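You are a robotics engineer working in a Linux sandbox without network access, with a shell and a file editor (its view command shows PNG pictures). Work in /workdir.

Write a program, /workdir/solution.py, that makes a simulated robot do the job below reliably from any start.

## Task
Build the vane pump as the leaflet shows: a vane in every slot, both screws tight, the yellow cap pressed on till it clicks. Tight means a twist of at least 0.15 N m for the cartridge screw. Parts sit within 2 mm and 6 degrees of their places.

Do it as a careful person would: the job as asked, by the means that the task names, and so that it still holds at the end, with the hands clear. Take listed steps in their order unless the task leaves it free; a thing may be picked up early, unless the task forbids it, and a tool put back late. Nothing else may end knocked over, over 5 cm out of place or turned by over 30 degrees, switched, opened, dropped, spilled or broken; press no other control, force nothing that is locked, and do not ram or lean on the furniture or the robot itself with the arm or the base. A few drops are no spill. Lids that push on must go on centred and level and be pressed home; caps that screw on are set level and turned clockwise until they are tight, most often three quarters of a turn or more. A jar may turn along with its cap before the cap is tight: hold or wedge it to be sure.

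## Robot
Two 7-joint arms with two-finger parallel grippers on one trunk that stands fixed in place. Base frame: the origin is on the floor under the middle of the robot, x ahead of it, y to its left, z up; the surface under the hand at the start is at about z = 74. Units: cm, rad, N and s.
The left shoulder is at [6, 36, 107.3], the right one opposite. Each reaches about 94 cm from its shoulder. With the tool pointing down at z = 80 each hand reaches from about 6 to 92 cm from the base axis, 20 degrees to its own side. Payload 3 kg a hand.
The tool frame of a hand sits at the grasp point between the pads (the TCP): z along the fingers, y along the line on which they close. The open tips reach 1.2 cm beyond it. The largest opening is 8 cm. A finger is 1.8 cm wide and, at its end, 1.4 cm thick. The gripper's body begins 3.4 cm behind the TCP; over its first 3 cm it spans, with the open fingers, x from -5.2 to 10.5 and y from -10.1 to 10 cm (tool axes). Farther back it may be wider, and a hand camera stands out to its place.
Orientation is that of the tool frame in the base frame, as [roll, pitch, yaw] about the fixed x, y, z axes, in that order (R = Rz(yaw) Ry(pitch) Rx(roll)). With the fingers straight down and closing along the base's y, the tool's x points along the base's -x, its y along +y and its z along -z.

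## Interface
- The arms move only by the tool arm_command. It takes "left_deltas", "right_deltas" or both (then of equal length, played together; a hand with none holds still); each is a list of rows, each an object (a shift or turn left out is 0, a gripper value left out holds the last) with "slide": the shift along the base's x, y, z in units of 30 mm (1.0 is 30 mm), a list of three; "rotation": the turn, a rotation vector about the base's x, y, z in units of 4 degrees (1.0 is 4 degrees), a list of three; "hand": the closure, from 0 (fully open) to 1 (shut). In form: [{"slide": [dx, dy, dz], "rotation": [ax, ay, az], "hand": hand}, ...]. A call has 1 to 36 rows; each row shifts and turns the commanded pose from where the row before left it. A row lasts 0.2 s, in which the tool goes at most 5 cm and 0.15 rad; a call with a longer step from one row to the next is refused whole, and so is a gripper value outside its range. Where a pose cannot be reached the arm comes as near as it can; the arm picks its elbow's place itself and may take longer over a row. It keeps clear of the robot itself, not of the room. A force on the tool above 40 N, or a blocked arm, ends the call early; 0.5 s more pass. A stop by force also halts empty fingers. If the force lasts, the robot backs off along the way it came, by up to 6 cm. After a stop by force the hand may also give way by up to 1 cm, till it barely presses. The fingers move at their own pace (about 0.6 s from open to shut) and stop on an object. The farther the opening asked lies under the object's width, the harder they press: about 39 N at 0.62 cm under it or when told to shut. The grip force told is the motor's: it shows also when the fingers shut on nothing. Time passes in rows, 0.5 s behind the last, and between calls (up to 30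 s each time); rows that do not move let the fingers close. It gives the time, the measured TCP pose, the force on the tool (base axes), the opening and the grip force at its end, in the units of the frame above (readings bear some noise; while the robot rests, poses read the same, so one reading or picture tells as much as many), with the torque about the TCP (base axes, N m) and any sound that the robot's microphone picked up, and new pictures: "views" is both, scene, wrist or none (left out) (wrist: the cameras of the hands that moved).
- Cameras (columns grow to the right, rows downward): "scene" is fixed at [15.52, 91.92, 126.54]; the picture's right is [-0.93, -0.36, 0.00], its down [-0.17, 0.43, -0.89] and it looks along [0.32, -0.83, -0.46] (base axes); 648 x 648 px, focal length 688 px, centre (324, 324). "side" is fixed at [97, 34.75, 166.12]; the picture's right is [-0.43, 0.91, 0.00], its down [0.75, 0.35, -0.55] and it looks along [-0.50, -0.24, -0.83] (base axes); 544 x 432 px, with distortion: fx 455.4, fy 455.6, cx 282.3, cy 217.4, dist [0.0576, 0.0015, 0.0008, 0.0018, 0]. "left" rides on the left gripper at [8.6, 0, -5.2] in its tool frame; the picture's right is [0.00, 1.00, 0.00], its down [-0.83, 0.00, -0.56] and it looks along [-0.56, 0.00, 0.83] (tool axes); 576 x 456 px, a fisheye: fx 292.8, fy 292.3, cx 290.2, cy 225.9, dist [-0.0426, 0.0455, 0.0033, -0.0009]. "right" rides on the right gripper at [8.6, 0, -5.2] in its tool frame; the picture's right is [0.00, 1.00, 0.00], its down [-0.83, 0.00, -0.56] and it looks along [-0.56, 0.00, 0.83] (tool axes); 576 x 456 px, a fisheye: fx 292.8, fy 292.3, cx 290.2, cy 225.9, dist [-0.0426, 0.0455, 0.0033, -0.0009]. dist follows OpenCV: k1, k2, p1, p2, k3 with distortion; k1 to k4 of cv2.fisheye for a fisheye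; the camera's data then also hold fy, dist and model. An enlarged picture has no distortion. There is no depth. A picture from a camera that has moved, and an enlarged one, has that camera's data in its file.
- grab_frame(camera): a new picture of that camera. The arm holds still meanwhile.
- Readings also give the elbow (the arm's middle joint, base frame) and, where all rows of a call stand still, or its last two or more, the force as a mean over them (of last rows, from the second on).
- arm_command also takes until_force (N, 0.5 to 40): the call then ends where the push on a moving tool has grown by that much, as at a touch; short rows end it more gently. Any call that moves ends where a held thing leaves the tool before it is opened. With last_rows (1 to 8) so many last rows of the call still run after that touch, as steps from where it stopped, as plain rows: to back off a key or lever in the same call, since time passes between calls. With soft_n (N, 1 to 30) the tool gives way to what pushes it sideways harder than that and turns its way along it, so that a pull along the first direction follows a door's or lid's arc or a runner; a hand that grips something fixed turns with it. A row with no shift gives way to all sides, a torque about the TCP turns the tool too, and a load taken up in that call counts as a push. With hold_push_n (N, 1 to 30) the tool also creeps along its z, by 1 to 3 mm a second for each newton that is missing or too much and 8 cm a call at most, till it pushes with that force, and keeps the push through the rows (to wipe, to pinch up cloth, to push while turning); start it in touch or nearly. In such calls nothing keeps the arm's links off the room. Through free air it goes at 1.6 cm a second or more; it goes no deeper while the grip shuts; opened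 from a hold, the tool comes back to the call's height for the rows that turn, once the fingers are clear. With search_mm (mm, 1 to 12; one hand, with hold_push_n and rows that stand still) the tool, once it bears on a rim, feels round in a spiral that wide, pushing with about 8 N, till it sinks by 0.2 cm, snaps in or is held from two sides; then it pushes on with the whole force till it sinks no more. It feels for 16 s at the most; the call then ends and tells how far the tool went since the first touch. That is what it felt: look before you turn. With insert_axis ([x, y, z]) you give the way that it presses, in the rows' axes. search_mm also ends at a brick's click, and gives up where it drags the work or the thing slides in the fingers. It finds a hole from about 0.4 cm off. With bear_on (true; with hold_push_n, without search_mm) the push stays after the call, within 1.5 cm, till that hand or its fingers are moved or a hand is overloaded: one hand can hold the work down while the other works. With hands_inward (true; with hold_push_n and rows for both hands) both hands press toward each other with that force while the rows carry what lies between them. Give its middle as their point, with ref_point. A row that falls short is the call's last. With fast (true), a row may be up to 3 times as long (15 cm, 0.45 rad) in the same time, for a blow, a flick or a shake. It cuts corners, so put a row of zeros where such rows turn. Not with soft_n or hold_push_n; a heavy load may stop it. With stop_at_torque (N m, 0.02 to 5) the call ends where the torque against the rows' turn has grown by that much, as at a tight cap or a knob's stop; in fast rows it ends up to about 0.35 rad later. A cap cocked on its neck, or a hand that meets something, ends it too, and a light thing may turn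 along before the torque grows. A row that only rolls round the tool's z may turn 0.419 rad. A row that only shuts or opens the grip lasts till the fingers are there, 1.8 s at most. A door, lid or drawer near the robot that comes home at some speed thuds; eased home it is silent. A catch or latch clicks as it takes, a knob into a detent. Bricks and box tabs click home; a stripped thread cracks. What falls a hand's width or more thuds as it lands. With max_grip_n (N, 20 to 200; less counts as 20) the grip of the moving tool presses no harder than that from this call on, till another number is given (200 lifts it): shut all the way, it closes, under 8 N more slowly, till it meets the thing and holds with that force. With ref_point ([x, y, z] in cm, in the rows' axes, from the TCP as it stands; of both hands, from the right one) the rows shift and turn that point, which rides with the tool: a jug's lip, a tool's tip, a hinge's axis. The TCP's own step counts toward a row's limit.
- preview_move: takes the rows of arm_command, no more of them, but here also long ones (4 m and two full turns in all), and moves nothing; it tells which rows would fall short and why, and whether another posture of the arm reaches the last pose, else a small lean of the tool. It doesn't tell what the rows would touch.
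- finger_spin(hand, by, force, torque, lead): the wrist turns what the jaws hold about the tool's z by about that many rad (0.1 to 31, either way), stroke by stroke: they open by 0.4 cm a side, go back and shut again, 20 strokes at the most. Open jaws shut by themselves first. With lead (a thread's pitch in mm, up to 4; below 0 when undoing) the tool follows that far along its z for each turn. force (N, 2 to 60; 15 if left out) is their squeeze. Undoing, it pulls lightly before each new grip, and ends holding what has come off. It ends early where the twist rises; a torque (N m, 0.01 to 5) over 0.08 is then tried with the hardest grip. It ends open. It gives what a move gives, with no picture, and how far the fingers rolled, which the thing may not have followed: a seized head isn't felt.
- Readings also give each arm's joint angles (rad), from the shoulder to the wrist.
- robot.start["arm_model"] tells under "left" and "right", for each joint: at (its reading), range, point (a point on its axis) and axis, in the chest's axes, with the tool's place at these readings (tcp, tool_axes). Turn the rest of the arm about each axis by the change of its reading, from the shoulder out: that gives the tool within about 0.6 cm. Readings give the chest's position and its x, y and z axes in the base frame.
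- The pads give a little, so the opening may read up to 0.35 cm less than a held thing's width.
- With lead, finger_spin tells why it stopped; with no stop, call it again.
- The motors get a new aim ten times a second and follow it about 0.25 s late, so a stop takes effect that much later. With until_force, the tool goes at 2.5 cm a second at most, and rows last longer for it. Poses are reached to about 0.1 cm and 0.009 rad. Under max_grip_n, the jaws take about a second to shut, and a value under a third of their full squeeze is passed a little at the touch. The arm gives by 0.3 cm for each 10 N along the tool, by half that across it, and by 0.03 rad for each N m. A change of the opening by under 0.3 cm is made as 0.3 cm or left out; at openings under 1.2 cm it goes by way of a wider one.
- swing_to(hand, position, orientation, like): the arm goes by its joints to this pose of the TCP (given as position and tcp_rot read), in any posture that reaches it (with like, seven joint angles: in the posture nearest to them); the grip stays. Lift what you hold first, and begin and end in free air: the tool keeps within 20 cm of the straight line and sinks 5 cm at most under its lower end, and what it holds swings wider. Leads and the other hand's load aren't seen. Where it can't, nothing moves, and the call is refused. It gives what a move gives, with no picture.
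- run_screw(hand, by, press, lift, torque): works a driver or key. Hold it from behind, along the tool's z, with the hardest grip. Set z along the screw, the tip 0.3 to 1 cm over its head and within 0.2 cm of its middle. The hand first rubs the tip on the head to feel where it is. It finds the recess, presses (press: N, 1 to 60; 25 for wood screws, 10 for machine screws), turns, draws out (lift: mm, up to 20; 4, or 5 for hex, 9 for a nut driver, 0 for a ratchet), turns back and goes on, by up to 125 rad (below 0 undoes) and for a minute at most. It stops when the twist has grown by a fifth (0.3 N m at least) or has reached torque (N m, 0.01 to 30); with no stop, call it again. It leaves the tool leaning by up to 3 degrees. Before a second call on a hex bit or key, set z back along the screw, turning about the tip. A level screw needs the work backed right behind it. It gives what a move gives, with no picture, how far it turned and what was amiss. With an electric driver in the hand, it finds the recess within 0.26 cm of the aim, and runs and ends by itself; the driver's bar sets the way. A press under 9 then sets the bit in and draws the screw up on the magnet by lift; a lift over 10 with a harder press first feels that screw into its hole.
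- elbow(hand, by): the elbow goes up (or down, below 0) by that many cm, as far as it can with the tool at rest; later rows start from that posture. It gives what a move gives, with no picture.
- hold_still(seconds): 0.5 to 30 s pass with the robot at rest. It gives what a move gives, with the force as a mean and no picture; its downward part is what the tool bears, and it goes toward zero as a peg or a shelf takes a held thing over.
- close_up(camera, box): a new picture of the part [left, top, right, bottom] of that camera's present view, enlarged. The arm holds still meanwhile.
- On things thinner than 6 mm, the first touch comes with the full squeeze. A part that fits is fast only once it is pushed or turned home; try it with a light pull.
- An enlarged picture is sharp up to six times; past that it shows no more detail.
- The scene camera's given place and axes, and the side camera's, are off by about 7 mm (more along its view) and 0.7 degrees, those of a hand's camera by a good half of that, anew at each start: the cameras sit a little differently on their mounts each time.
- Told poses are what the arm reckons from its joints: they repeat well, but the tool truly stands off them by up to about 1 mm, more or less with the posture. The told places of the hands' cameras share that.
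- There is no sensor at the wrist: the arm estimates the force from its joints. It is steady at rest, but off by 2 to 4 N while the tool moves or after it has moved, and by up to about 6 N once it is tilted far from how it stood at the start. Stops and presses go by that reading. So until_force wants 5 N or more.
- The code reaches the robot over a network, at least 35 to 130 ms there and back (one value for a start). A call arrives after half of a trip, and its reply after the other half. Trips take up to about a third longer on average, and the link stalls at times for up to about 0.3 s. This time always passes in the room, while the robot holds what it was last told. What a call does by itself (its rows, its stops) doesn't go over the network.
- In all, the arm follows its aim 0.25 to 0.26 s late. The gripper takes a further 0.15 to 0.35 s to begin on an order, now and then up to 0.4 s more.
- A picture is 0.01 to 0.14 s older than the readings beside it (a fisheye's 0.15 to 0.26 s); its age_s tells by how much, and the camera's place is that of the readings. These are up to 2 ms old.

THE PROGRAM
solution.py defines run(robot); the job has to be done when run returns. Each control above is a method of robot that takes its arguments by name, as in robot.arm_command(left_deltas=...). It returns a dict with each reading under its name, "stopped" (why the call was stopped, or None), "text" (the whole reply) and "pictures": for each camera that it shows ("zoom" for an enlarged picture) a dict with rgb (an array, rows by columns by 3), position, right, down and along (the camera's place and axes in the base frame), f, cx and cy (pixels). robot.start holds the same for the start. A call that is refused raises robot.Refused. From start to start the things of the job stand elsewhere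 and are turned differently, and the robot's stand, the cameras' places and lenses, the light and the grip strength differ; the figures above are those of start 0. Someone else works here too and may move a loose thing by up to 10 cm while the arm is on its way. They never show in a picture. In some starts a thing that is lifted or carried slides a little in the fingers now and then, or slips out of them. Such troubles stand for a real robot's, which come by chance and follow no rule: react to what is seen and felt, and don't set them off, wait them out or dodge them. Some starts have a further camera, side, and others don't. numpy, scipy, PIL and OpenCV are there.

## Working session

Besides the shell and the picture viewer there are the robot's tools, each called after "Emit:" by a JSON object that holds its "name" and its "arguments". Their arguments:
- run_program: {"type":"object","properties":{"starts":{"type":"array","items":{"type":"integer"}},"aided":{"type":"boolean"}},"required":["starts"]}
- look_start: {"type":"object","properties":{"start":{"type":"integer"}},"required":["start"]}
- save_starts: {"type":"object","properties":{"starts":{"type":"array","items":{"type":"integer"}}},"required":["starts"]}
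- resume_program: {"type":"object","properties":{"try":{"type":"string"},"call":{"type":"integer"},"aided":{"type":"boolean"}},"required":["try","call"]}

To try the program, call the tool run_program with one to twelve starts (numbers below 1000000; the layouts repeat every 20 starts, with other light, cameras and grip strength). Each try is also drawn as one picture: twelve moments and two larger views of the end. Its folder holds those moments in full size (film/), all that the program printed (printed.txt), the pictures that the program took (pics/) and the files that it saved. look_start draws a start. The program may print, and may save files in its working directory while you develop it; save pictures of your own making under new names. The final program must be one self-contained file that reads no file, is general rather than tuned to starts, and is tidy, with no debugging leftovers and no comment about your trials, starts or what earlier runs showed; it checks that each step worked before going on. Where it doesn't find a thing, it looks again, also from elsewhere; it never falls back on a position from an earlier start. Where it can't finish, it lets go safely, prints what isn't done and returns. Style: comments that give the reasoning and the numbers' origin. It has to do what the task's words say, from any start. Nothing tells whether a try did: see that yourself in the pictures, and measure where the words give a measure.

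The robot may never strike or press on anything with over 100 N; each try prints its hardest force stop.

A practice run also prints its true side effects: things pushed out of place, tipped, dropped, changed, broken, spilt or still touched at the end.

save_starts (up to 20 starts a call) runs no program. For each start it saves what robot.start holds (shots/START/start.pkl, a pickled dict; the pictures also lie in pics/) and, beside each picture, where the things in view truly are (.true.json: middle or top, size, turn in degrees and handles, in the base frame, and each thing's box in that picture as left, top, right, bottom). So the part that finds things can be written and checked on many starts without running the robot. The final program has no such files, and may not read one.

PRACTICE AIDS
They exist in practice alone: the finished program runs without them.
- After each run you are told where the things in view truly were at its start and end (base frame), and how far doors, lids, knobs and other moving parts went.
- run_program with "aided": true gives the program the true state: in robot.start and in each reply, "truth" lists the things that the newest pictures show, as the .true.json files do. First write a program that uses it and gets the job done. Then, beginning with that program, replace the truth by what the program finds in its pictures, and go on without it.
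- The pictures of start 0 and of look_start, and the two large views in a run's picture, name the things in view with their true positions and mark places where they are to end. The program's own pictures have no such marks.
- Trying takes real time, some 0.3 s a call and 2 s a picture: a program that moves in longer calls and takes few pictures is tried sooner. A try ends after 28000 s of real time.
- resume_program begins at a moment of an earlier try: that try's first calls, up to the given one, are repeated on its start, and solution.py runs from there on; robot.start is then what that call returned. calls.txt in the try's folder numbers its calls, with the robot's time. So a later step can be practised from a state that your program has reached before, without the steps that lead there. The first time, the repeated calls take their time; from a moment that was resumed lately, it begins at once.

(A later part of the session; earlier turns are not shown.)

Emit:
{"name": "run_program", "arguments": {"starts": [0,2,3,5,6,7,9,10,13,15,16,17]}}

```text
start 0: the program ran to its end; ended at 657 s after 433 calls; force stops 1, the hardest at 40 N; side effects: none; picture: runs/039_start0/film.png
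truly, at the start (base frame, cm): vane pump body middle [47.1, 15.4, 77.9], turned 96.0 degrees; locating pin middle [37.0, -8.4, 76.5], turned -90.0 degrees; locating pin middle [37.0, -12.8, 76.5], turned -90.0 degrees; cam ring middle [64.2, -28.0, 75.1], turned -172.0 degrees; slotted rotor middle [35.2, 7.3, 75.1], turned -154.0 degrees; vane middle [38.0, 27.6, 75.6], turned -90.0 degrees; vane middle [38.0, 31.8, 75.6], turned -90.0 degrees; vane middle [38.0, 36.0, 75.6], turned -90.0 degrees; vane middle [38.0, 40.2, 75.6], turned -90.0 degrees; vane middle [38.0, 44.4, 75.6], turned -90.0 degrees; vane middle [47.0, 27.6, 75.6], turned -90.0 degrees; vane middle [47.0, 31.8, 75.6], turned -90.0 degrees; vane middle [47.0, 36.0, 75.6], turned -90.0 degrees; vane middle [47.0, 40.2, 75.6], turned -90.0 degrees; vane middle [47.0, 44.4, 75.6], turned -90.0 degrees; pressure plate middle [59.9, 2.6, 75.1], turned -74.0 degrees
truly, at the end (base frame, cm): vane pump body middle [47.2, 15.2, 77.9], turned 94.0 degrees; locating pin middle [43.8, 16.4, 78.5], turned -62.0 degrees; locating pin middle [50.7, 13.8, 78.5], turned -97.0 degrees; cam ring middle [51.0, 11.8, 77.7], turned 88.0 degrees; slotted rotor middle [35.2, 7.3, 75.1], turned -154.0 degrees; vane middle [38.0, 27.6, 75.6], turned -90.0 degrees; vane middle [38.0, 31.8, 75.6], turned -90.0 degrees; vane middle [38.0, 36.0, 75.6], turned -90.0 degrees; vane middle [38.0, 40.2, 75.6], turned -90.0 degrees; vane middle [38.0, 44.4, 75.6], turned -90.0 degrees; vane middle [47.0, 27.6, 75.6], turned -90.0 degrees; vane middle [47.0, 31.8, 75.6], turned -90.0 degrees; vane middle [47.0, 36.0, 75.6], turned -90.0 degrees; vane middle [47.0, 40.2, 75.6], turned -90.0 degrees; vane middle [47.0, 44.4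, 75.6], turned -90.0 degrees; pressure plate middle [59.9, 2.6, 75.1], turned -74.0 degrees
GAVE UP 3 ring

start 2: the program ran to its end; ended at 1813 s after 1182 calls; force stops 0; side effects: vp cap is still touched; picture: runs/039_start2/film.png
truly, at the start (base frame, cm): vane pump body middle [56.2, 1.7, 77.9], turned 35.0 degrees; locating pin middle [37.0, -18.4, 76.5], turned -90.0 degrees; locating pin middle [37.0, -22.8, 76.5], turned -90.0 degrees; cam ring middle [33.1, -0.5, 75.1], turned -3.0 degrees; slotted rotor middle [51.9, 39.9, 75.1], turned 18.0 degrees; vane middle [38.0, 17.6, 75.6], turned -90.0 degrees; vane middle [38.0, 21.8, 75.6], turned -90.0 degrees; vane middle [38.0, 26.0, 75.6], turned -90.0 degrees; vane middle [38.0, 30.2, 75.6], turned -90.0 degrees; vane middle [38.0, 34.4, 75.6], turned -90.0 degrees; vane middle [47.0, 17.6, 75.6], turned -90.0 degrees; vane middle [47.0, 21.8, 75.6], turned -90.0 degrees; vane middle [47.0, 26.0, 75.6], turned -90.0 degrees; vane middle [47.0, 30.2, 75.6], turned -90.0 degrees; vane middle [47.0, 34.4, 75.6], turned -90.0 degrees; pressure plate middle [47.2, -18.1, 75.1], turned 122.0 degrees
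truly, at the end (base frame, cm): vane pump body middle [56.2, 1.7, 77.9], turned 35.0 degrees; locating pin middle [56.9, -1.8, 78.4], turned -66.0 degrees; locating pin middle [55.6, 5.2, 78.4], turned 157.0 degrees; cam ring middle [56.3, 1.7, 78.7], turned 35.0 degrees; slotted rotor middle [56.2, 1.7, 78.7], turned 35.0 degrees; vane middle [38.0, 17.6, 75.6], turned -90.0 degrees; vane middle [38.0, 21.8, 75.6], turned -90.0 degrees; vane middle [38.0, 26.0, 75.6], turned -90.0 degrees; vane middle [38.0, 30.2, 75.6], turned -90.0 degrees; vane middle [38.0, 34.4, 75.6], turned -90.0 degrees; vane middle [54.5, 0.6, 78.7], turned 34.0 degrees; vane middle [47.0, 21.8, 75.6], turned -90.0 degrees; vane middle [47.0, 26.0, 75.6], turned -90.0 degrees; vane middle [47.0, 30.2, 75.6], turned -90.0 degrees; vane middle [47.0, 34.4, 75.6], turned -90.0 degrees; pressure plate middle [56.2, 1.7, 80.9], turned -146.0 degrees
GAVE UP 20 cap

start 3: the program ran to its end; ended at 1849 s after 1215 calls; force stops 1, the hardest at 40 N; side effects: vp cap is still touched; picture: runs/039_start3/film.png
truly, at the start (base frame, cm): vane pump body middle [38.1, 1.6, 77.9], turned -20.0 degrees; locating pin middle [32.0, -18.4, 76.5], turned -90.0 degrees; locating pin middle [32.0, -22.8, 76.5], turned -90.0 degrees; cam ring middle [58.5, -33.7, 75.1], turned -153.0 degrees; slotted rotor middle [54.0, 15.0, 75.1], turned -4.0 degrees; vane middle [33.0, 17.6, 75.6], turned -90.0 degrees; vane middle [33.0, 21.8, 75.6], turned -90.0 degrees; vane middle [33.0, 26.0, 75.6], turned -90.0 degrees; vane middle [33.0, 30.2, 75.6], turned -90.0 degrees; vane middle [33.0, 34.4, 75.6], turned -90.0 degrees; vane middle [42.0, 17.6, 75.6], turned -90.0 degrees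; vane middle [42.0, 21.8, 75.6], turned -90.0 degrees; vane middle [42.0, 26.0, 75.6], turned -90.0 degrees; vane middle [42.0, 30.2, 75.6], turned -90.0 degrees; vane middle [42.0, 34.4, 75.6], turned -90.0 degrees; pressure plate middle [56.1, -15.6, 75.1], turned -110.0 degrees
truly, at the end (base frame, cm): vane pump body middle [38.1, 1.6, 77.9], turned -20.0 degrees; locating pin middle [35.6, -1.0, 78.4], turned -52.0 degrees; locating pin middle [40.5, 4.2, 78.4], turned -75.0 degrees; cam ring middle [38.0, 1.6, 78.7], turned 160.0 degrees; slotted rotor middle [38.1, 1.6, 78.7], turned -20.0 degrees; vane middle [33.0, 17.6, 75.6], turned -90.0 degrees; vane middle [33.0, 21.8, 75.6], turned -90.0 degrees; vane middle [33.0, 26.0, 75.6], turned -90.0 degrees; vane middle [33.0, 30.2, 75.6], turned -90.0 degrees; vane middle [33.0, 34.4, 75.6], turned -90.0 degrees; vane middle [35.7, 2.4, 78.7], turned -19.0 degrees; vane middle [42.0, 21.8, 75.6], turned -90.0 degrees; vane middle [42.0, 26.0, 75.6], turned -90.0 degrees; vane middle [42.0, 30.2, 75.6], turned -90.0 degrees; vane middle [42.0, 34.4, 75.6], turned -90.0 degrees; pressure plate middle [38.1, 1.5, 80.9], turned -20.0 degrees
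GAVE UP 20 cap

start 5: the program ran to its end; ended at 1127 s after 710 calls; force stops 0; side effects: none; picture: runs/039_start5/film.png
truly, at the start (base frame, cm): vane pump body middle [60.2, 1.1, 77.9], turned 99.0 degrees; locating pin middle [57.0, -18.4, 76.5], turned -90.0 degrees; locating pin middle [57.0, -22.8, 76.5], turned -90.0 degrees; cam ring middle [73.2, 5.0, 75.1], turned 86.0 degrees; slotted rotor middle [49.3, 19.7, 75.1], turned -116.0 degrees; vane middle [58.0, 17.6, 75.6], turned -90.0 degrees; vane middle [58.0, 21.8, 75.6], turned -90.0 degrees; vane middle [58.0, 26.0, 75.6], turned -90.0 degrees; vane middle [58.0, 30.2, 75.6], turned -90.0 degrees; vane middle [58.0, 34.4, 75.6], turned -90.0 degrees; vane middle [67.0, 17.6, 75.6], turned -90.0 degrees; vane middle [67.0, 21.8, 75.6], turned -90.0 degrees; vane middle [67.0, 26.0, 75.6], turned -90.0 degrees; vane middle [67.0, 30.2, 75.6], turned -90.0 degrees; vane middle [67.0, 34.4, 75.6], turned -90.0 degrees; pressure plate middle [76.0, -22.3, 75.1], turned -84.0 degrees
truly, at the end (base frame, cm): vane pump body middle [60.1, 1.3, 77.9], turned 101.0 degrees; locating pin middle [56.6, 2.1, 78.5], turned -77.0 degrees; locating pin middle [63.6, 0.5, 78.5], turned 90.0 degrees; cam ring middle [60.1, 1.3, 78.7], turned 101.0 degrees; slotted rotor middle [60.1, 1.3, 78.7], turned -79.0 degrees; vane middle [59.7, 3.3, 78.7], turned -80.0 degrees; vane middle [58.0, 21.8, 75.6], turned -90.0 degrees; vane middle [58.0, 26.0, 75.6], turned -90.0 degrees; vane middle [58.0, 30.2, 75.6], turned -90.0 degrees; vane middle [58.0, 34.4, 75.6], turned -90.0 degrees; vane middle [67.0, 17.6, 75.6], turned -90.0 degrees; vane middle [67.0, 21.8, 75.6], turned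 -90.0 degrees; vane middle [67.0, 26.0, 75.6], turned -90.0 degrees; vane middle [67.0, 30.2, 75.6], turned -90.0 degrees; vane middle [67.0, 34.4, 75.6], turned -90.0 degrees; pressure plate middle [60.0, 1.3, 80.9], turned -79.0 degrees

start 6: the program ran to its end; ended at 1321 s after 861 calls; force stops 1, the hardest at 40 N; side effects: none; picture: runs/039_start6/film.png
truly, at the start (base frame, cm): vane pump body middle [41.4, 9.1, 77.9], turned 140.0 degrees; locating pin middle [32.0, -13.4, 76.5], turned -90.0 degrees; locating pin middle [32.0, -17.8, 76.5], turned -90.0 degrees; cam ring middle [65.2, -33.1, 75.1], turned 110.0 degrees; slotted rotor middle [39.7, 46.3, 75.1], turned -122.0 degrees; vane middle [33.0, 22.6, 75.6], turned -90.0 degrees; vane middle [33.0, 26.8, 75.6], turned -90.0 degrees; vane middle [33.0, 31.0, 75.6], turned -90.0 degrees; vane middle [33.0, 35.2, 75.6], turned -90.0 degrees; vane middle [33.0, 39.4, 75.6], turned -90.0 degrees; vane middle [42.0, 22.6, 75.6], turned -90.0 degrees; vane middle [42.0, 26.8, 75.6], turned -90.0 degrees; vane middle [42.0, 31.0, 75.6], turned -90.0 degrees; vane middle [42.0, 35.2, 75.6], turned -90.0 degrees; vane middle [42.0, 39.4, 75.6], turned -90.0 degrees; pressure plate middle [45.5, -10.9, 75.1], turned -38.0 degrees
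truly, at the end (base frame, cm): vane pump body middle [41.5, 9.1, 77.9], turned 140.0 degrees; locating pin middle [38.2, 7.5, 78.4], turned -74.0 degrees; locating pin middle [44.7, 10.7, 78.4], turned 107.0 degrees; cam ring middle [41.4, 9.1, 78.7], turned 141.0 degrees; slotted rotor middle [41.5, 9.1, 78.7], turned 141.0 degrees; vane middle [33.0, 22.6, 75.6], turned -90.0 degrees; vane middle [33.0, 26.8, 75.6], turned -90.0 degrees; vane middle [33.0, 31.0, 75.6], turned -90.0 degrees; vane middle [33.0, 35.2, 75.6], turned -90.0 degrees; vane middle [33.0, 39.4, 75.6], turned -90.0 degrees; vane middle [39.9, 10.4, 78.7], turned -39.0 degrees; vane middle [42.0, 26.8, 75.6], turned -90.0 degrees; vane middle [42.0, 31.0, 75.6], turned -90.0 degrees; vane middle [42.0, 35.2, 75.6], turned -90.0 degrees; vane middle [42.0, 39.4, 75.6], turned -90.0 degrees; pressure plate middle [41.5, 9.1, 80.9], turned -39.0 degrees

start 7: the program ran to its end; ended at 594 s after 410 calls; force stops 0; side effects: none; picture: runs/039_start7/film.png
truly, at the start (base frame, cm): vane pump body middle [45.0, 10.0, 77.9], turned -90.0 degrees; locating pin middle [32.0, -8.4, 76.5], turned -90.0 degrees; locating pin middle [32.0, -12.8, 76.5], turned -90.0 degrees; cam ring middle [44.5, -6.0, 75.1], turned -39.0 degrees; slotted rotor middle [55.7, 30.0, 75.1], turned 112.0 degrees; vane middle [33.0, 27.6, 75.6], turned -90.0 degrees; vane middle [33.0, 31.8, 75.6], turned -90.0 degrees; vane middle [33.0, 36.0, 75.6], turned -90.0 degrees; vane middle [33.0, 40.2, 75.6], turned -90.0 degrees; vane middle [33.0, 44.4, 75.6], turned -90.0 degrees; vane middle [42.0, 27.6, 75.6], turned -90.0 degrees; vane middle [42.0, 31.8, 75.6], turned -90.0 degrees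; vane middle [42.0, 36.0, 75.6], turned -90.0 degrees; vane middle [42.0, 40.2, 75.6], turned -90.0 degrees; vane middle [42.0, 44.4, 75.6], turned -90.0 degrees; pressure plate middle [57.8, 11.6, 75.1], turned 42.0 degrees
truly, at the end (base frame, cm): vane pump body middle [45.0, 10.0, 77.9], turned -90.0 degrees; locating pin middle [41.7, 11.5, 78.4], turned -124.0 degrees; locating pin middle [48.3, 8.5, 78.5], turned -101.0 degrees; cam ring middle [48.6, 6.9, 77.7], turned -101.0 degrees; slotted rotor middle [55.7, 30.0, 75.1], turned 112.0 degrees; vane middle [33.0, 27.6, 75.6], turned -90.0 degrees; vane middle [33.0, 31.8, 75.6], turned -90.0 degrees; vane middle [33.0, 36.0, 75.6], turned -90.0 degrees; vane middle [33.0, 40.2, 75.6], turned -90.0 degrees; vane middle [33.0, 44.4, 75.6], turned -90.0 degrees; vane middle [42.0, 27.6, 75.6], turned -90.0 degrees; vane middle [42.0, 31.8, 75.6], turned -90.0 degrees; vane middle [42.0, 36.0, 75.6], turned -90.0 degrees; vane middle [42.0, 40.2, 75.6], turned -90.0 degrees; vane middle [42.0, 44.4, 75.6], turned -90.0 degrees; pressure plate middle [57.8, 11.6, 75.1], turned 42.0 degrees
GAVE UP 3 ring

start 9: the program ran to its end; ended at 1514 s after 1019 calls; force stops 0; side effects: none; picture: runs/039_start9/film.png
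truly, at the start (base frame, cm): vane pump body middle [64.6, -7.7, 77.9], turned 151.0 degrees; locating pin middle [47.0, -28.4, 76.5], turned -90.0 degrees; locating pin middle [47.0, -32.8, 76.5], turned -90.0 degrees; cam ring middle [55.8, -28.5, 75.1], turned -78.0 degrees; slotted rotor middle [57.5, 30.6, 75.1], turned 47.0 degrees; vane middle [48.0, 7.6, 75.6], turned -90.0 degrees; vane middle [48.0, 11.8, 75.6], turned -90.0 degrees; vane middle [48.0, 16.0, 75.6], turned -90.0 degrees; vane middle [48.0, 20.2, 75.6], turned -90.0 degrees; vane middle [48.0, 24.4, 75.6], turned -90.0 degrees; vane middle [57.0, 7.6, 75.6], turned -90.0 degrees; vane middle [57.0, 11.8, 75.6], turned -90.0 degrees; vane middle [57.0, 16.0, 75.6], turned -90.0 degrees; vane middle [57.0, 20.2, 75.6], turned -90.0 degrees; vane middle [57.0, 24.4, 75.6], turned -90.0 degrees; pressure plate middle [70.8, -25.0, 75.1], turned 73.0 degrees
truly, at the end (base frame, cm): vane pump body middle [64.6, -7.7, 77.9], turned 151.0 degrees; locating pin middle [47.0, -32.8, 76.5], turned -79.0 degrees; cam ring middle [64.6, -7.7, 78.7], turned -28.0 degrees; slotted rotor middle [64.6, -7.7, 78.7], turned -29.0 degrees; vane middle [48.0, 7.6, 75.6], turned -90.0 degrees; vane middle [48.0, 11.8, 75.6], turned -90.0 degrees; vane middle [48.0, 16.0, 75.6], turned -90.0 degrees; vane middle [48.0, 20.2, 75.6], turned -90.0 degrees; vane middle [48.0, 24.4, 75.6], turned -90.0 degrees; vane middle [62.7, -6.6, 78.7], turned 151.0 degrees; vane middle [57.0, 11.8, 75.6], turned -90.0 degrees; vane middle [57.0, 16.0, 75.6], turned -90.0 degrees; vane middle [57.0, 20.2, 75.6], turned -90.0 degrees; vane middle [57.0, 24.4, 75.6], turned -90.0 degrees; pressure plate middle [64.6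, -7.6, 80.9], turned -29.0 degrees; flanged bush middle [64.6, -7.6, 81.3], turned -126.0 degrees

start 10: the program ran to its end; ended at 2842 s after 1804 calls; force stops 0; side effects: none; picture: runs/039_start10/film.png
truly, at the start (base frame, cm): vane pump body middle [49.5, -2.5, 77.9], turned -3.0 degrees; locating pin middle [32.0, -13.4, 76.5], turned -90.0 degrees; locating pin middle [32.0, -17.8, 76.5], turned -90.0 degrees; cam ring middle [33.4, 6.8, 75.1], turned 21.0 degrees; slotted rotor middle [63.3, 46.6, 75.1], turned 50.0 degrees; vane middle [33.0, 22.6, 75.6], turned -90.0 degrees; vane middle [33.0, 26.8, 75.6], turned -90.0 degrees; vane middle [33.0, 31.0, 75.6], turned -90.0 degrees; vane middle [33.0, 35.2, 75.6], turned -90.0 degrees; vane middle [33.0, 39.4, 75.6], turned -90.0 degrees; vane middle [42.0, 22.6, 75.6], turned -90.0 degrees; vane middle [42.0, 26.8, 75.6], turned -90.0 degrees; vane middle [42.0, 31.0, 75.6], turned -90.0 degrees; vane middle [42.0, 35.2, 75.6], turned -90.0 degrees; vane middle [42.0, 39.4, 75.6], turned -90.0 degrees; pressure plate middle [54.3, -21.5, 75.1], turned -53.0 degrees
truly, at the end (base frame, cm): vane pump body middle [49.7, -2.5, 77.9], turned -2.0 degrees; locating pin middle [48.1, -5.7, 78.4], turned -95.0 degrees; locating pin middle [23.6, -22.9, 74.4], turned 95.0 degrees; cam ring middle [49.6, -2.4, 78.7], turned -2.0 degrees; slotted rotor middle [49.6, -2.5, 78.7], turned -2.0 degrees; vane middle [33.0, 22.6, 75.6], turned -90.0 degrees; vane middle [33.0, 26.8, 75.6], turned -90.0 degrees; vane middle [33.0, 31.0, 75.6], turned -90.0 degrees; vane middle [33.0, 35.2, 75.6], turned -90.0 degrees; vane middle [33.0, 39.4, 75.6], turned -90.0 degrees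; vane middle [47.5, -2.4, 78.7], turned -2.0 degrees; vane middle [42.0, 26.8, 75.6], turned -90.0 degrees; vane middle [42.0, 31.0, 75.6], turned -90.0 degrees; vane middle [42.0, 35.2, 75.6], turned -90.0 degrees; vane middle [42.0, 39.4, 75.6], turned -90.0 degrees; pressure plate middle [49.7, -2.4, 80.9], turned -2.0 degrees
GAVE UP 2 pin
GAVE UP 18 screw

start 13: the program ran to its end; ended at 1063 s after 709 calls; force stops 0; side effects: none; picture: runs/039_start13/film.png
truly, at the start (base frame, cm): vane pump body middle [49.8, 5.1, 77.9], turned 81.0 degrees; locating pin middle [32.0, -13.4, 76.5], turned -90.0 degrees; locating pin middle [32.0, -17.8, 76.5], turned -90.0 degrees; cam ring middle [40.6, -15.0, 75.1], turned -87.0 degrees; slotted rotor middle [54.6, 48.8, 75.1], turned 40.0 degrees; vane middle [33.0, 22.6, 75.6], turned -90.0 degrees; vane middle [33.0, 26.8, 75.6], turned -90.0 degrees; vane middle [33.0, 31.0, 75.6], turned -90.0 degrees; vane middle [33.0, 35.2, 75.6], turned -90.0 degrees; vane middle [33.0, 39.4, 75.6], turned -90.0 degrees; vane middle [42.0, 22.6, 75.6], turned -90.0 degrees; vane middle [42.0, 26.8, 75.6], turned -90.0 degrees; vane middle [42.0, 31.0, 75.6], turned -90.0 degrees; vane middle [42.0, 35.2, 75.6], turned -90.0 degrees; vane middle [42.0, 39.4, 75.6], turned -90.0 degrees; pressure plate middle [53.4, -11.1, 75.1], turned 67.0 degrees
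truly, at the end (base frame, cm): vane pump body middle [49.8, 5.1, 77.9], turned 81.0 degrees; locating pin middle [46.7, 7.1, 78.5], turned -116.0 degrees; locating pin middle [52.8, 3.2, 78.5], turned -109.0 degrees; cam ring middle [49.8, 5.1, 78.7], turned -98.0 degrees; slotted rotor middle [49.8, 5.1, 78.7], turned -98.0 degrees; vane middle [33.0, 22.6, 75.6], turned -90.0 degrees; vane middle [33.0, 26.8, 75.6], turned -90.0 degrees; vane middle [33.0, 31.0, 75.6], turned -90.0 degrees; vane middle [33.0, 35.2, 75.6], turned -90.0 degrees; vane middle [33.0, 39.4, 75.6], turned -90.0 degrees; vane middle [50.1, 7.7, 78.7], turned -97.0 degrees; vane middle [42.0, 26.8, 75.6], turned -90.0 degrees; vane middle [42.0, 31.0, 75.6], turned -90.0 degrees; vane middle [42.0, 35.2, 75.6], turned -90.0 degrees; vane middle [42.0, 39.4, 75.6], turned -90.0 degrees; pressure plate middle [49.7, 5.1, 80.9], turned 81.0 degrees

start 15: the program ran to its end; ended at 895 s after 608 calls; force stops 0; side effects: none; picture: runs/039_start15/film.png
truly, at the start (base frame, cm): vane pump body middle [33.0, -13.3, 77.9], turned 33.0 degrees; locating pin middle [32.0, -33.4, 76.5], turned -90.0 degrees; locating pin middle [32.0, -37.8, 76.5], turned -90.0 degrees; cam ring middle [50.2, -24.3, 75.1], turned 88.0 degrees; slotted rotor middle [52.4, 20.2, 75.1], turned -98.0 degrees; vane middle [33.0, 2.6, 75.6], turned -90.0 degrees; vane middle [33.0, 6.8, 75.6], turned -90.0 degrees; vane middle [33.0, 11.0, 75.6], turned -90.0 degrees; vane middle [33.0, 15.2, 75.6], turned -90.0 degrees; vane middle [33.0, 19.4, 75.6], turned -90.0 degrees; vane middle [42.0, 2.6, 75.6], turned -90.0 degrees; vane middle [42.0, 6.8, 75.6], turned -90.0 degrees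; vane middle [42.0, 11.0, 75.6], turned -90.0 degrees; vane middle [42.0, 15.2, 75.6], turned -90.0 degrees; vane middle [42.0, 19.4, 75.6], turned -90.0 degrees; pressure plate middle [60.8, -55.0, 75.1], turned 89.0 degrees
truly, at the end (base frame, cm): vane pump body middle [33.0, -13.4, 77.9], turned 33.0 degrees; locating pin middle [33.5, -16.9, 78.4], turned -70.0 degrees; locating pin middle [32.4, -9.8, 78.4], turned -68.0 degrees; cam ring middle [33.0, -13.4, 78.7], turned -147.0 degrees; slotted rotor middle [33.0, -13.4, 78.7], turned -147.0 degrees; vane middle [31.2, -14.5, 78.7], turned -147.0 degrees; vane middle [33.0, 6.8, 75.6], turned -90.0 degrees; vane middle [33.0, 11.0, 75.6], turned -90.0 degrees; vane middle [33.0, 15.2, 75.6], turned -90.0 degrees; vane middle [33.0, 19.4, 75.6], turned -90.0 degrees; vane middle [42.0, 2.6, 75.6], turned -90.0 degrees; vane middle [42.0, 6.8, 75.6], turned -90.0 degrees; vane middle [42.0, 11.0, 75.6], turned -90.0 degrees; vane middle [42.0, 15.2, 75.6], turned -90.0 degrees; vane middle [42.0, 19.4, 75.6], turned -90.0 degrees; pressure plate middle [33.0, -13.4, 80.9], turned -147.0 degrees

start 16: the program ran to its end; ended at 1731 s after 1064 calls; force stops 0; side effects: none; picture: runs/039_start16/film.png
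truly, at the start (base frame, cm): vane pump body middle [56.2, 0.7, 77.9], turned -21.0 degrees; locating pin middle [52.0, -23.4, 76.5], turned -90.0 degrees; locating pin middle [52.0, -27.8, 76.5], turned -90.0 degrees; cam ring middle [62.4, -20.7, 75.1], turned -138.0 degrees; slotted rotor middle [72.9, 15.8, 75.1], turned -22.0 degrees; vane middle [53.0, 12.6, 75.6], turned -90.0 degrees; vane middle [53.0, 16.8, 75.6], turned -90.0 degrees; vane middle [53.0, 21.0, 75.6], turned -90.0 degrees; vane middle [53.0, 25.2, 75.6], turned -90.0 degrees; vane middle [53.0, 29.4, 75.6], turned -90.0 degrees; vane middle [62.0, 12.6, 75.6], turned -90.0 degrees; vane middle [62.0, 16.8, 75.6], turned -90.0 degrees; vane middle [62.0, 21.0, 75.6], turned -90.0 degrees; vane middle [62.0, 25.2, 75.6], turned -90.0 degrees; vane middle [62.0, 29.4, 75.6], turned -90.0 degrees; pressure plate middle [76.4, -15.8, 75.1], turned 76.0 degrees
truly, at the end (base frame, cm): vane pump body middle [56.2, 0.7, 77.9], turned -21.0 degrees; locating pin middle [53.7, -1.8, 78.4], turned -75.0 degrees; locating pin middle [58.7, 3.3, 78.4], turned -171.0 degrees; cam ring middle [56.2, 0.8, 78.7], turned 159.0 degrees; slotted rotor middle [56.2, 0.7, 78.7], turned -20.0 degrees; vane middle [54.3, 1.4, 78.7], turned 161.0 degrees; vane middle [53.0, 16.8, 75.6], turned -90.0 degrees; vane middle [53.0, 21.0, 75.6], turned -90.0 degrees; vane middle [53.0, 25.2, 75.6], turned -90.0 degrees; vane middle [53.0, 29.4, 75.6], turned -90.0 degrees; vane middle [62.0, 12.6, 75.6], turned -90.0 degrees; vane middle [62.0, 16.8, 75.6], turned -90.0 degrees; vane middle [62.0, 21.0, 75.6], turned -90.0 degrees; vane middle [62.0, 25.2, 75.6], turned -90.0 degrees; vane middle [62.0, 29.4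, 75.6], turned -90.0 degrees; pressure plate middle [56.2, 0.7, 80.9], turned 159.0 degrees

start 17: the program ran to its end; ended at 1090 s after 692 calls; force stops 0; side effects: none; picture: runs/039_start17/film.png
truly, at the start (base frame, cm): vane pump body middle [50.2, 8.5, 77.9], turned 172.0 degrees; locating pin middle [32.0, -18.4, 76.5], turned -90.0 degrees; locating pin middle [32.0, -22.8, 76.5], turned -90.0 degrees; cam ring middle [44.5, -22.0, 75.1], turned 174.0 degrees; slotted rotor middle [29.3, 4.6, 75.1], turned -41.0 degrees; vane middle [33.0, 17.6, 75.6], turned -90.0 degrees; vane middle [33.0, 21.8, 75.6], turned -90.0 degrees; vane middle [33.0, 26.0, 75.6], turned -90.0 degrees; vane middle [33.0, 30.2, 75.6], turned -90.0 degrees; vane middle [33.0, 34.4, 75.6], turned -90.0 degrees; vane middle [42.0, 17.6, 75.6], turned -90.0 degrees; vane middle [42.0, 21.8, 75.6], turned -90.0 degrees; vane middle [42.0, 26.0, 75.6], turned -90.0 degrees; vane middle [42.0, 30.2, 75.6], turned -90.0 degrees; vane middle [42.0, 34.4, 75.6], turned -90.0 degrees; pressure plate middle [55.6, -7.7, 75.1], turned 174.0 degrees
truly, at the end (base frame, cm): vane pump body middle [50.3, 8.5, 77.9], turned 172.0 degrees; locating pin middle [48.4, 5.5, 78.5], turned -80.0 degrees; locating pin middle [52.2, 11.5, 78.5], turned -80.0 degrees; cam ring middle [50.3, 8.5, 78.7], turned 171.0 degrees; slotted rotor middle [50.3, 8.5, 78.7], turned -9.0 degrees; vane middle [33.0, 17.6, 75.6], turned -90.0 degrees; vane middle [33.0, 21.8, 75.6], turned -90.0 degrees; vane middle [33.0, 26.0, 75.6], turned -90.0 degrees; vane middle [33.0, 30.2, 75.6], turned -90.0 degrees; vane middle [33.0, 34.4, 75.6], turned -90.0 degrees; vane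 middle [48.3, 8.8, 78.7], turned 171.0 degrees; vane middle [42.0, 21.8, 75.6], turned -90.0 degrees; vane middle [42.0, 26.0, 75.6], turned -90.0 degrees; vane middle [42.0, 30.2, 75.6], turned -90.0 degrees; vane middle [42.0, 34.4, 75.6], turned -90.0 degrees; pressure plate middle [50.2, 8.5, 80.9], turned 172.0 degrees
```

```bash
cd /workdir && cat st.sh && for d in runs/039_start*; do echo "## $d"; grep -E 'DROP|GAVE|CRASH' $d/out.txt | sed 's/\[[0-9]*\] //' | tr '\n' ';' | cut -c1-700; echo; done
```

```text
#!/bin/bash
# st.sh PREFIX [regex] : short log of runs
for r in runs/$1*; do echo "## $r"; grep -v '^\[[0-9]*\]    ' $r/out.txt | grep -E "${2:-TROUBLE|mount|CRASH|Error|END}" | cut -c1-${3:-170}; done
## runs/039_start0
DROP carry ring [52.4  12.09 86.78];GAVE UP;

## runs/039_start10
DROP carry pin [ 34.98 -15.3   87.22];GAVE UP;DROP lift rotor [63.17 46.58 80.48];DROP lift plate [ 54.33 -21.55  80.26];DROP lift bush [ 64.93 -15.15  80.57];GAVE UP;DROP carry cap [64.98 25.61 82.78];

## runs/039_start13
DROP carry ring [45.87 -5.29 85.88];DROP lift rotor [54.57 48.76 80.37];DROP carry vane [45.88 16.7  83.51];DROP lift plate [ 53.39 -11.2   80.21];DROP carry bush [57.7  -8.53 85.17];DROP carry screw [53.78 -7.61 87.47];DROP carry screw [ 54.4  -10.17  85.77];DROP carry screw [48.6  -3.54 86.85];DROP carry screw [ 51.89 -21.75  84.18];DROP carry cap [53.92 14.49 87.01];

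## runs/039_start15
DROP carry ring [ 45.3  -18.75  85.87];DROP carry rotor [49.03  2.28 83.39];DROP lift vane [33.    2.47 81.03];DROP carry bush [ 40.51 -12.63  86.48];DROP carry cap [41.12 -9.91 84.96];

## runs/039_start16
DROP carry pin [ 58.39 -11.7   85.28];DROP carry ring [58.39  0.46 86.46];DROP lift rotor [72.89 15.82 80.48];DROP carry vane [54.27  7.62 85.25];DROP carry plate [ 74.97 -13.47  85.4 ];DROP carry bush [59.81 -1.17 86.6 ];DROP lift bush [ 60.95 -17.52  80.24];DROP carry bush [57.1   1.42 86.9 ];DROP lift bush [ 60.03 -17.09  80.19];DROP carry bush [ 59.66 -17.01  80.38];DROP carry screw [ 59.95 -16.93  79.21];DROP lift cap [77.43  1.65 79.61];

## runs/039_start17
DROP carry ring [ 43.54 -14.13  82.23];DROP lift rotor [29.24  4.6  80.4 ];DROP lift vane [41.97 17.56 81.06];DROP carry plate [54.84 10.76 86.61];DROP carry bush [55.49 -7.14 85.56];DROP carry screw [37.04  5.14 85.06];

## runs/039_start2
DROP carry pin [ 43.12 -13.85  83.67];DROP carry pin [53.18 -1.49 87.24];DROP carry ring [47.2  -2.03 85.96];DROP carry rotor [56.89 30.18 82.71];DROP carry vane [54.47  3.41 85.94];DROP carry plate [57.36  4.06 86.51];DROP carry screw [ 47.87 -21.89  84.11];DROP carry cap [60.01 -1.35 86.93];DROP carry cap [41.88 -8.17 79.66];DROP carry cap [ 53.32 -10.93  86.98];GAVE UP;

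## runs/039_start3
DROP carry pin [35.46 -8.01 85.67];DROP carry pin [42.78  5.83 86.4 ];DROP carry ring [ 56.84 -15.21  84.25];DROP carry ring [48.97  1.27 87.81];DROP carry vane [41.49 14.08 82.54];DROP carry plate [52.84 -9.22 85.49];DROP carry bush [49.45 -4.27 85.89];DROP carry bush [51.33  9.44 82.68];DROP carry screw [ 46.91 -13.69  79.29];DROP carry screw [ 42.66 -19.29  79.49];DROP carry cap [41.81 -1.43 86.14];DROP carry cap [54.33  6.76 79.59];DROP carry cap [41.89 -1.58 86.02];GAVE UP;

## runs/039_start5
DROP carry pin [64.49  0.66 88.06];DROP lift ring [73.35  8.7  80.31];DROP carry ring [69.62  3.4  82.55];DROP lift rotor [49.21 19.74 80.47];DROP carry vane [59.82  6.35 85.62];DROP carry plate [64.46  3.39 86.58];DROP carry screw [ 58.14 -15.98  86.31];DROP carry cap [70.31 12.32 85.5 ];

## runs/039_start6
DROP carry pin [41.8  -0.72 85.9 ];DROP lift ring [ 66.45 -36.56  80.37];DROP carry rotor [42.91 41.7  83.65];DROP carry vane [41.89 17.18 85.14];DROP carry plate [45.78 11.83 86.63];DROP carry bush [40.28 -2.06 85.72];DROP lift screw [25.22  3.52 79.55];DROP carry screw [ 45.61 -14.07  79.47];DROP carry cap [51.6  14.11 84.81];

## runs/039_start7
DROP carry ring [48.62 -4.43 85.72];DROP carry ring [50.04  6.34 86.76];GAVE UP;

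## runs/039_start9
DROP lift pin [ 46.94 -28.41  82.1 ];DROP carry pin [ 52.77 -28.31  83.44];DROP carry ring [62.17 -9.02 86.34];DROP lift rotor [57.51 30.56 80.41];DROP lift rotor [57.5  30.7  80.49];DROP carry vane [62.97 -5.24 86.61];DROP carry plate [65.49 -2.82 86.92];DROP carry bush [ 66.54 -18.93  86.4 ];DROP lift bush [49.14 -4.95 80.16];DROP carry screw [ 48.18 -15.1   79.29];DROP carry screw [ 66.2  -36.27  84.25];DROP carry cap [69.94 -7.7  85.65];
```

```bash
cd /workdir && ./st.sh 039_start9 'step [123] |DROP|TROUBLE|found|take|set_down|seated' 150 | head -40; ./st.sh 039_start10 'step|DROP|TROUBLE|found|take|set_down|seated|GAVE' 150 | head -90
```

```text
## runs/039_start9
[92] === step 1 pin sim 163.2 real 213
[92]  take pin exactly right cost 0.4 yaw 0.32 tilt 0.00 w 0.70
[103] DROP lift pin [ 46.94 -28.41  82.1 ]
[104] TROUBLE the pin didn't come up
[112]  found pin exactly racked [ 46.95 -28.39  74.6 ] y90.1 l0.0
[112]  take pin exactly right cost 1.0 yaw -0.31 tilt 0.00 w 0.70
[133]  seated pin True
[133] === step 2 pin sim 216.7 real 278
[133]  take pin exactly right cost 0.4 yaw 0.00 tilt 0.00 w 0.70
[143] DROP carry pin [ 52.77 -28.31  83.44]
[143] TROUBLE dev drop
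[151]  found pin exactly  [ 52.97 -31.07  76.6 ] y103.4 l90.0
[151]  take pin exactly right cost 3.6 yaw 1.80 tilt 0.86 w 0.74
[154] TROUBLE the pin isn't where it was seen
[203]  found pin exactly  [ 60.92 -10.42  77.6 ] y103.4 l0.0
[203]  take pin exactly right cost 1.0 yaw 0.55 tilt 0.00 w 0.70
[221] TROUBLE the pin has shifted in the fingers
[222]  set_down [48. -5. 74.] y90.0 l0.0 tilt 0.00
[232]  found pin exactly  [48.53 -4.93 74.  ] y90.4 l0.0
[232]  take pin exactly right cost 0.0 yaw 0.63 tilt 0.00 w 0.70
[255]  seated pin True
[255] === step 3 ring sim 382.7 real 481
[261]  found ring exactly  [ 55.71 -28.57  74.  ] y102.5 l0.0
[261]  take ring exactly right cost 0.0 yaw 0.22 tilt 0.00 w 1.25
[274] DROP carry ring [62.17 -9.02 86.34]
[274] TROUBLE dev drop
[314]  found ring roughly  [ 63.36 -16.99  74.  ] y178.2 l0.0
[314]  take ring roughly right cost 0.4 yaw 1.54 tilt 0.00 w 1.25
[325]  set_down [48. -5. 74.] y133.2 l0.0 tilt -0.00
[336]  found ring exactly  [48.39 -4.86 74.  ] y91.9 l0.0
[336]  take ring exactly right cost 0.2 yaw 0.03 tilt 0.00 w 1.25
[365]  seated ring True
[373]  found rotor exactly  [57.43 30.62 74.  ] y47.5 l0.0
[373]  take rotor exactly left cost 0.4 yaw 1.14 tilt 0.00 w 5.35
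[385] DROP lift rotor [57.51 30.56 80.41]
[386] TROUBLE the rotor didn't come up
[394]  found rotor exactly  [57.51 30.59 74.  ] y47.3 l0.0
[394]  take rotor exactly left cost 0.9 yaw -1.37 tilt 0.00 w 5.35
[407] DROP lift rotor [57.5  30.7  80.49]
## runs/039_start10
[0] === step 0 finding the parts sim 0.0 real 0
[92] === step 1 pin sim 166.2 real 216
[92]  take pin exactly right cost 0.4 yaw 0.63 tilt 0.00 w 0.70
[112]  seated pin True
[112] === step 2 pin sim 196.2 real 250
[112]  take pin exactly right cost 0.6 yaw 0.63 tilt 0.00 w 0.70
[122] DROP carry pin [ 34.98 -15.3   87.22]
[122] TROUBLE dev drop
[199]  found pin roughly  [ 22.56 -54.74  74.4 ] y90.0 l90.0
[199]  take pin roughly right cost 1.0 yaw -1.57 tilt 0.75 w 0.74
[208] TROUBLE the jaws didn't close on the pin as they should
[257]  found pin exactly  [ 54.91 -21.5   74.4 ] y14.8 l90.0
[257] TROUBLE no hand gets at the pin
[419] TROUBLE the pin is nowhere to be seen
[500]  found pin roughly  [ 22.58 -54.78  74.4 ] y90.0 l90.0
[500]  take pin roughly right cost 1.6 yaw -1.57 tilt 0.30 w 0.74
[509] TROUBLE the jaws didn't close on the pin as they should
[588]  found pin roughly  [ 22.54 -54.82  74.4 ] y90.0 l90.0
[588]  take pin roughly right cost 2.8 yaw -1.57 tilt 0.60 w 0.74
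[597] TROUBLE the jaws didn't close on the pin as they should
[759] TROUBLE the pin is nowhere to be seen
[759] GAVE UP
[759] === step 3 ring sim 1291.2 real 1701
[766]  found ring exactly  [33.34  6.92 74.  ] y21.4 l0.0
[766]  take ring exactly left cost 0.1 yaw -1.20 tilt 0.00 w 1.25
[776] TROUBLE the jaws didn't close on the ring as they should
[783]  found ring exactly  [33.4   6.91 74.  ] y21.3 l0.0
[783]  take ring exactly right cost 0.8 yaw 1.94 tilt 0.00 w 1.25
[809]  seated ring True
[809] === step 4 rotor sim 1361.8 real 1784
[817]  found rotor exactly  [63.2  46.62 74.  ] y50.4 l0.0
[817]  take rotor exactly left cost 0.2 yaw -0.38 tilt 0.00 w 5.35
[828] DROP lift rotor [63.17 46.58 80.48]
[829] TROUBLE the rotor didn't come up
[837]  found rotor exactly  [63.45 46.72 74.  ] y50.7 l0.0
[837]  take rotor exactly left cost 0.8 yaw 1.20 tilt 0.00 w 5.35
[859]  seated rotor True
[859] === step 5 vane sim 1436.7 real 1864
[859]  take vane exactly left cost 2.2 yaw -1.56 tilt 0.00 w 0.35
[883]  seated vane True
[883] === step 15 plate sim 1469.4 real 1900
[891]  found plate exactly  [ 54.27 -21.49  74.  ] y127.2 l0.0
[891]  take plate exactly right cost 0.2 yaw -0.29 tilt 0.00 w 4.18
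[902] DROP lift plate [ 54.33 -21.55  80.26]
[903] TROUBLE the plate didn't come up
[911]  found plate exactly  [ 54.05 -21.45  74.  ] y-52.9 l0.0
[911]  take plate exactly right cost 0.7 yaw 0.96 tilt 0.00 w 4.18
[937]  seated plate True
[937] === step 16 bush sim 1543.6 real 1987
[943]  found bush exactly  [ 64.93 -15.2   74.  ] y-146.5 l0.0
[943]  take bush exactly right cost 0.0 yaw 0.27 tilt 0.00 w 2.55
[952] DROP lift bush [ 64.93 -15.15  80.57]
[953] TROUBLE the bush didn't come up
[961]  found bush exactly  [ 64.68 -16.11  74.  ] y0.0 l0.0
[961]  take bush exactly right cost 0.5 yaw 0.31 tilt 0.00 w 2.55
[985]  seated bush True
[985] === step 17 screw sim 1610.2 real 2062
[991]  found screw exactly  [32.47 -1.52 74.38] y-133.6 l86.1
[991]  take screw exactly left cost 0.9 yaw -2.33 tilt 0.00 w 1.24
[1002]  set_down [49.35 14.27 74.38] y46.4 l86.1 tilt 0.00
[1014]  found screw exactly  [49.43 14.22 74.38] y47.3 l86.1
[1014]  take screw exactly left cost 1.1 yaw 0.83 tilt 0.75 w 1.24
[1036]  seated screw True
[1036] === step 18 screw sim 1699.5 real 2168
[1152] TROUBLE the screw is nowhere to be seen
[1267] TROUBLE the screw is nowhere to be seen
[1273]  found screw exactly  [ 22.69 -10.76  74.38] y-91.3 l86.1
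[1273]  take screw exactly left cost 1.0 yaw -1.59 tilt 0.00 w 1.24
[1278] TROUBLE the screw isn't where it was seen
[1393] TROUBLE the screw is nowhere to be seen
[1507] TROUBLE the screw is nowhere to be seen
[1615] TROUBLE the screw is nowhere to be seen
[1738] TROUBLE the screw is nowhere to be seen
[1738] GAVE UP
[1738] === step 20 cap sim 2746.1 real 3570
[1745]  found cap exactly  [65.01 33.58 74.  ] y116.1 l0.0
[1745]  take cap exactly left cost 0.0 yaw -0.17 tilt 0.00 w 4.18
[1761] DROP carry cap [64.98 25.61 82.78]
[1761] TROUBLE dev drop
[1775]  found cap exactly  [65.43 33.42 74.  ] y0.0 l0.0
[1775]  take cap exactly left cost 0.0 yaw 0.00 tilt 0.00 w 4.18
[1804]  seated cap True
```

```bash
cd /workdir && for s in 2 3; do ./st.sh 039_start$s 'step|DROP|TROUBLE|found|take|set_down|seated|GAVE' 150 | sed -n '/step 20/,$p'; done; for s in 0 7; do ./st.sh 039_start$s 'step|DROP|TROUBLE|found|take|set_down|seated|GAVE' 150 | sed -n '/step 3/,$p'; done
```

```text
[793] === step 20 cap sim 1199.0 real 1518
[801]  found cap exactly  [39.23  9.78 74.  ] y61.1 l0.0
[801]  take cap exactly left cost 0.0 yaw -0.82 tilt 0.00 w 4.18
[815] DROP carry cap [60.01 -1.35 86.93]
[815] TROUBLE dev drop
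[914] TROUBLE the cap is nowhere to be seen
[962]  found cap roughly  [49.54 -4.77 74.  ] y134.7 l0.0
[962]  take cap roughly right cost 4.0 yaw 0.78 tilt -0.20 w 4.18
[969]  set_down [42. -8. 74.] y134.7 l0.0 tilt -0.20
[972] DROP carry cap [41.88 -8.17 79.66]
[972] TROUBLE dev drop
[986]  found cap exactly  [49.02 -5.79 74.  ] y0.0 l0.0
[986]  take cap exactly right cost 2.0 yaw 0.94 tilt 0.00 w 4.18
[1036] TROUBLE the cap didn't go in
[1037]  set_down [ 51. -14.  74.] y-45.0 l0.0 tilt 0.00
[1048]  found cap exactly  [ 50.85 -14.    74.  ] y-45.0 l0.0
[1048]  take cap exactly right cost 0.0 yaw 0.47 tilt 0.00 w 4.18
[1097] TROUBLE the cap didn't go in
[1098]  set_down [ 51. -14.  74.] y-45.0 l0.0 tilt 0.00
[1109]  found cap exactly  [ 50.89 -14.03  74.  ] y-44.8 l0.0
[1109]  take cap exactly right cost 0.0 yaw 0.47 tilt 0.00 w 4.18
[1121] DROP carry cap [ 53.32 -10.93  86.98]
[1121] TROUBLE dev drop
[1134]  found cap exactly  [ 50.93 -14.06  74.  ] y0.0 l0.0
[1134]  take cap exactly right cost 0.0 yaw 0.31 tilt 0.00 w 4.18
[1182] TROUBLE the cap didn't go in
[1182] GAVE UP
[893] === step 20 cap sim 1286.0 real 1602
[907]  found cap exactly  [66.55  9.03 74.  ] y97.5 l0.0
[907]  take cap exactly left cost 3.8 yaw -0.18 tilt -0.20 w 4.18
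[921] DROP carry cap [41.81 -1.43 86.14]
[921] TROUBLE dev drop
[966]  found cap roughly  [46.35 -0.49 74.  ] y78.0 l0.0
[966]  take cap roughly left cost 4.7 yaw -0.52 tilt 0.30 w 4.18
[976]  set_down [54.  7. 74.] y78.0 l0.0 tilt 0.30
[979] DROP carry cap [54.33  6.76 79.59]
[979] TROUBLE dev drop
[993]  found cap exactly  [51.65  4.18 74.  ] y0.0 l0.0
[993]  take cap exactly left cost 0.0 yaw -0.63 tilt 0.00 w 4.18
[1005] DROP carry cap [41.89 -1.58 86.02]
[1005] TROUBLE dev drop
[1020]  found cap exactly  [44.87 -0.23 75.5 ] y0.0 l0.0
[1020]  take cap exactly left cost 4.3 yaw -0.31 tilt 0.30 w 4.18
[1031] TROUBLE the jaws didn't close on the cap as they should
[1040]  found cap exactly  [44.87 -0.27 75.5 ] y-5.7 l0.0
[1040]  take cap exactly right cost 5.3 yaw 0.21 tilt 0.30 w 4.18
[1091] TROUBLE the cap didn't go in
[1092]  set_down [54.  7. 74.] y-45.0 l0.0 tilt 0.30
[1105]  found cap exactly  [54.04  6.96 74.  ] y-45.0 l0.0
[1105]  take cap exactly left cost 0.0 yaw -0.47 tilt 0.00 w 4.18
[1155] TROUBLE the cap didn't go in
[1156]  set_down [54.  7. 74.] y-45.0 l0.0 tilt -0.00
[1167]  found cap exactly  [53.92  7.05 74.  ] y-45.1 l0.0
[1167]  take cap exactly left cost 0.0 yaw -0.47 tilt 0.00 w 4.18
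[1215] TROUBLE the cap didn't go in
[1215] GAVE UP
[139] === step 3 ring sim 238.5 real 299
[145]  found ring exactly  [ 64.19 -27.94  74.  ] y7.7 l0.0
[145]  take ring exactly right cost 0.5 yaw 1.70 tilt 0.00 w 1.25
[160] DROP carry ring [52.4  12.09 86.78]
[160] TROUBLE dev drop
[200]  found ring roughly  [53.78 14.51 74.  ] y83.3 l0.0
[200]  take ring roughly left cost 3.7 yaw -0.12 tilt 0.30 w 1.25
[208] TROUBLE the jaws didn't close on the ring as they should
[243]  found ring roughly  [53.33 14.81 74.  ] y87.3 l0.0
[243]  take ring roughly left cost 4.8 yaw -0.05 tilt 0.30 w 1.25
[251] TROUBLE the jaws didn't close on the ring as they should
[289]  found ring roughly  [53.14 12.38 74.  ] y67.3 l0.0
[289]  take ring roughly right cost 3.8 yaw 2.75 tilt -0.20 w 1.25
[296] TROUBLE the ring didn't come up
[334]  found ring roughly  [53.41 13.14 74.  ] y73.9 l0.0
[334]  take ring roughly right cost 4.6 yaw 2.86 tilt -0.20 w 1.25
[341] TROUBLE the ring didn't come up
[379]  found ring roughly  [53.   11.95 74.  ] y64.0 l0.0
[379]  take ring roughly left cost 3.4 yaw -0.45 tilt 0.00 w 1.25
[388] TROUBLE the ring didn't come up
[424]  found ring roughly  [51.94 11.04 74.  ] y49.4 l0.0
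[424]  take ring roughly left cost 3.7 yaw -0.71 tilt 0.00 w 1.25
[433] TROUBLE the ring didn't come up
[433] GAVE UP
[131] === step 3 ring sim 206.9 real 275
[137]  found ring exactly  [44.6  -6.07 74.  ] y140.6 l0.0
[137]  take ring exactly right cost 0.1 yaw 0.88 tilt 0.00 w 1.25
[149] DROP carry ring [48.62 -4.43 85.72]
[149] TROUBLE dev drop
[163]  found ring exactly  [45.75 -4.07 74.  ] y-45.2 l0.0
[163]  take ring exactly right cost 0.1 yaw 0.78 tilt 0.00 w 1.25
[176] DROP carry ring [50.04  6.34 86.76]
[176] TROUBLE dev drop
[221]  found ring roughly  [51.14  6.84 74.  ] y70.7 l0.0
[221]  take ring roughly right cost 3.7 yaw 2.80 tilt -0.20 w 1.25
[229] TROUBLE the jaws didn't close on the ring as they should
[266]  found ring roughly  [50.61  6.11 74.  ] y59.3 l0.0
[266]  take ring roughly left cost 3.6 yaw -0.54 tilt 0.30 w 1.25
[274] TROUBLE the jaws didn't close on the ring as they should
[309]  found ring roughly  [50.08  5.56 74.  ] y52.9 l0.0
[309]  take ring roughly left cost 2.7 yaw -0.65 tilt 0.00 w 1.25
[318] TROUBLE the ring didn't come up
[354]  found ring roughly  [49.43  5.27 74.  ] y-135.7 l0.0
[354]  take ring roughly right cost 3.1 yaw -0.80 tilt 0.00 w 1.25
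[361] TROUBLE the ring didn't come up
[402]  found ring roughly  [50.7  6.7 74. ] y63.7 l0.0
[402]  take ring roughly left cost 4.9 yaw -0.46 tilt 0.30 w 1.25
[410] TROUBLE the jaws didn't close on the ring as they should
[410] GAVE UP
```

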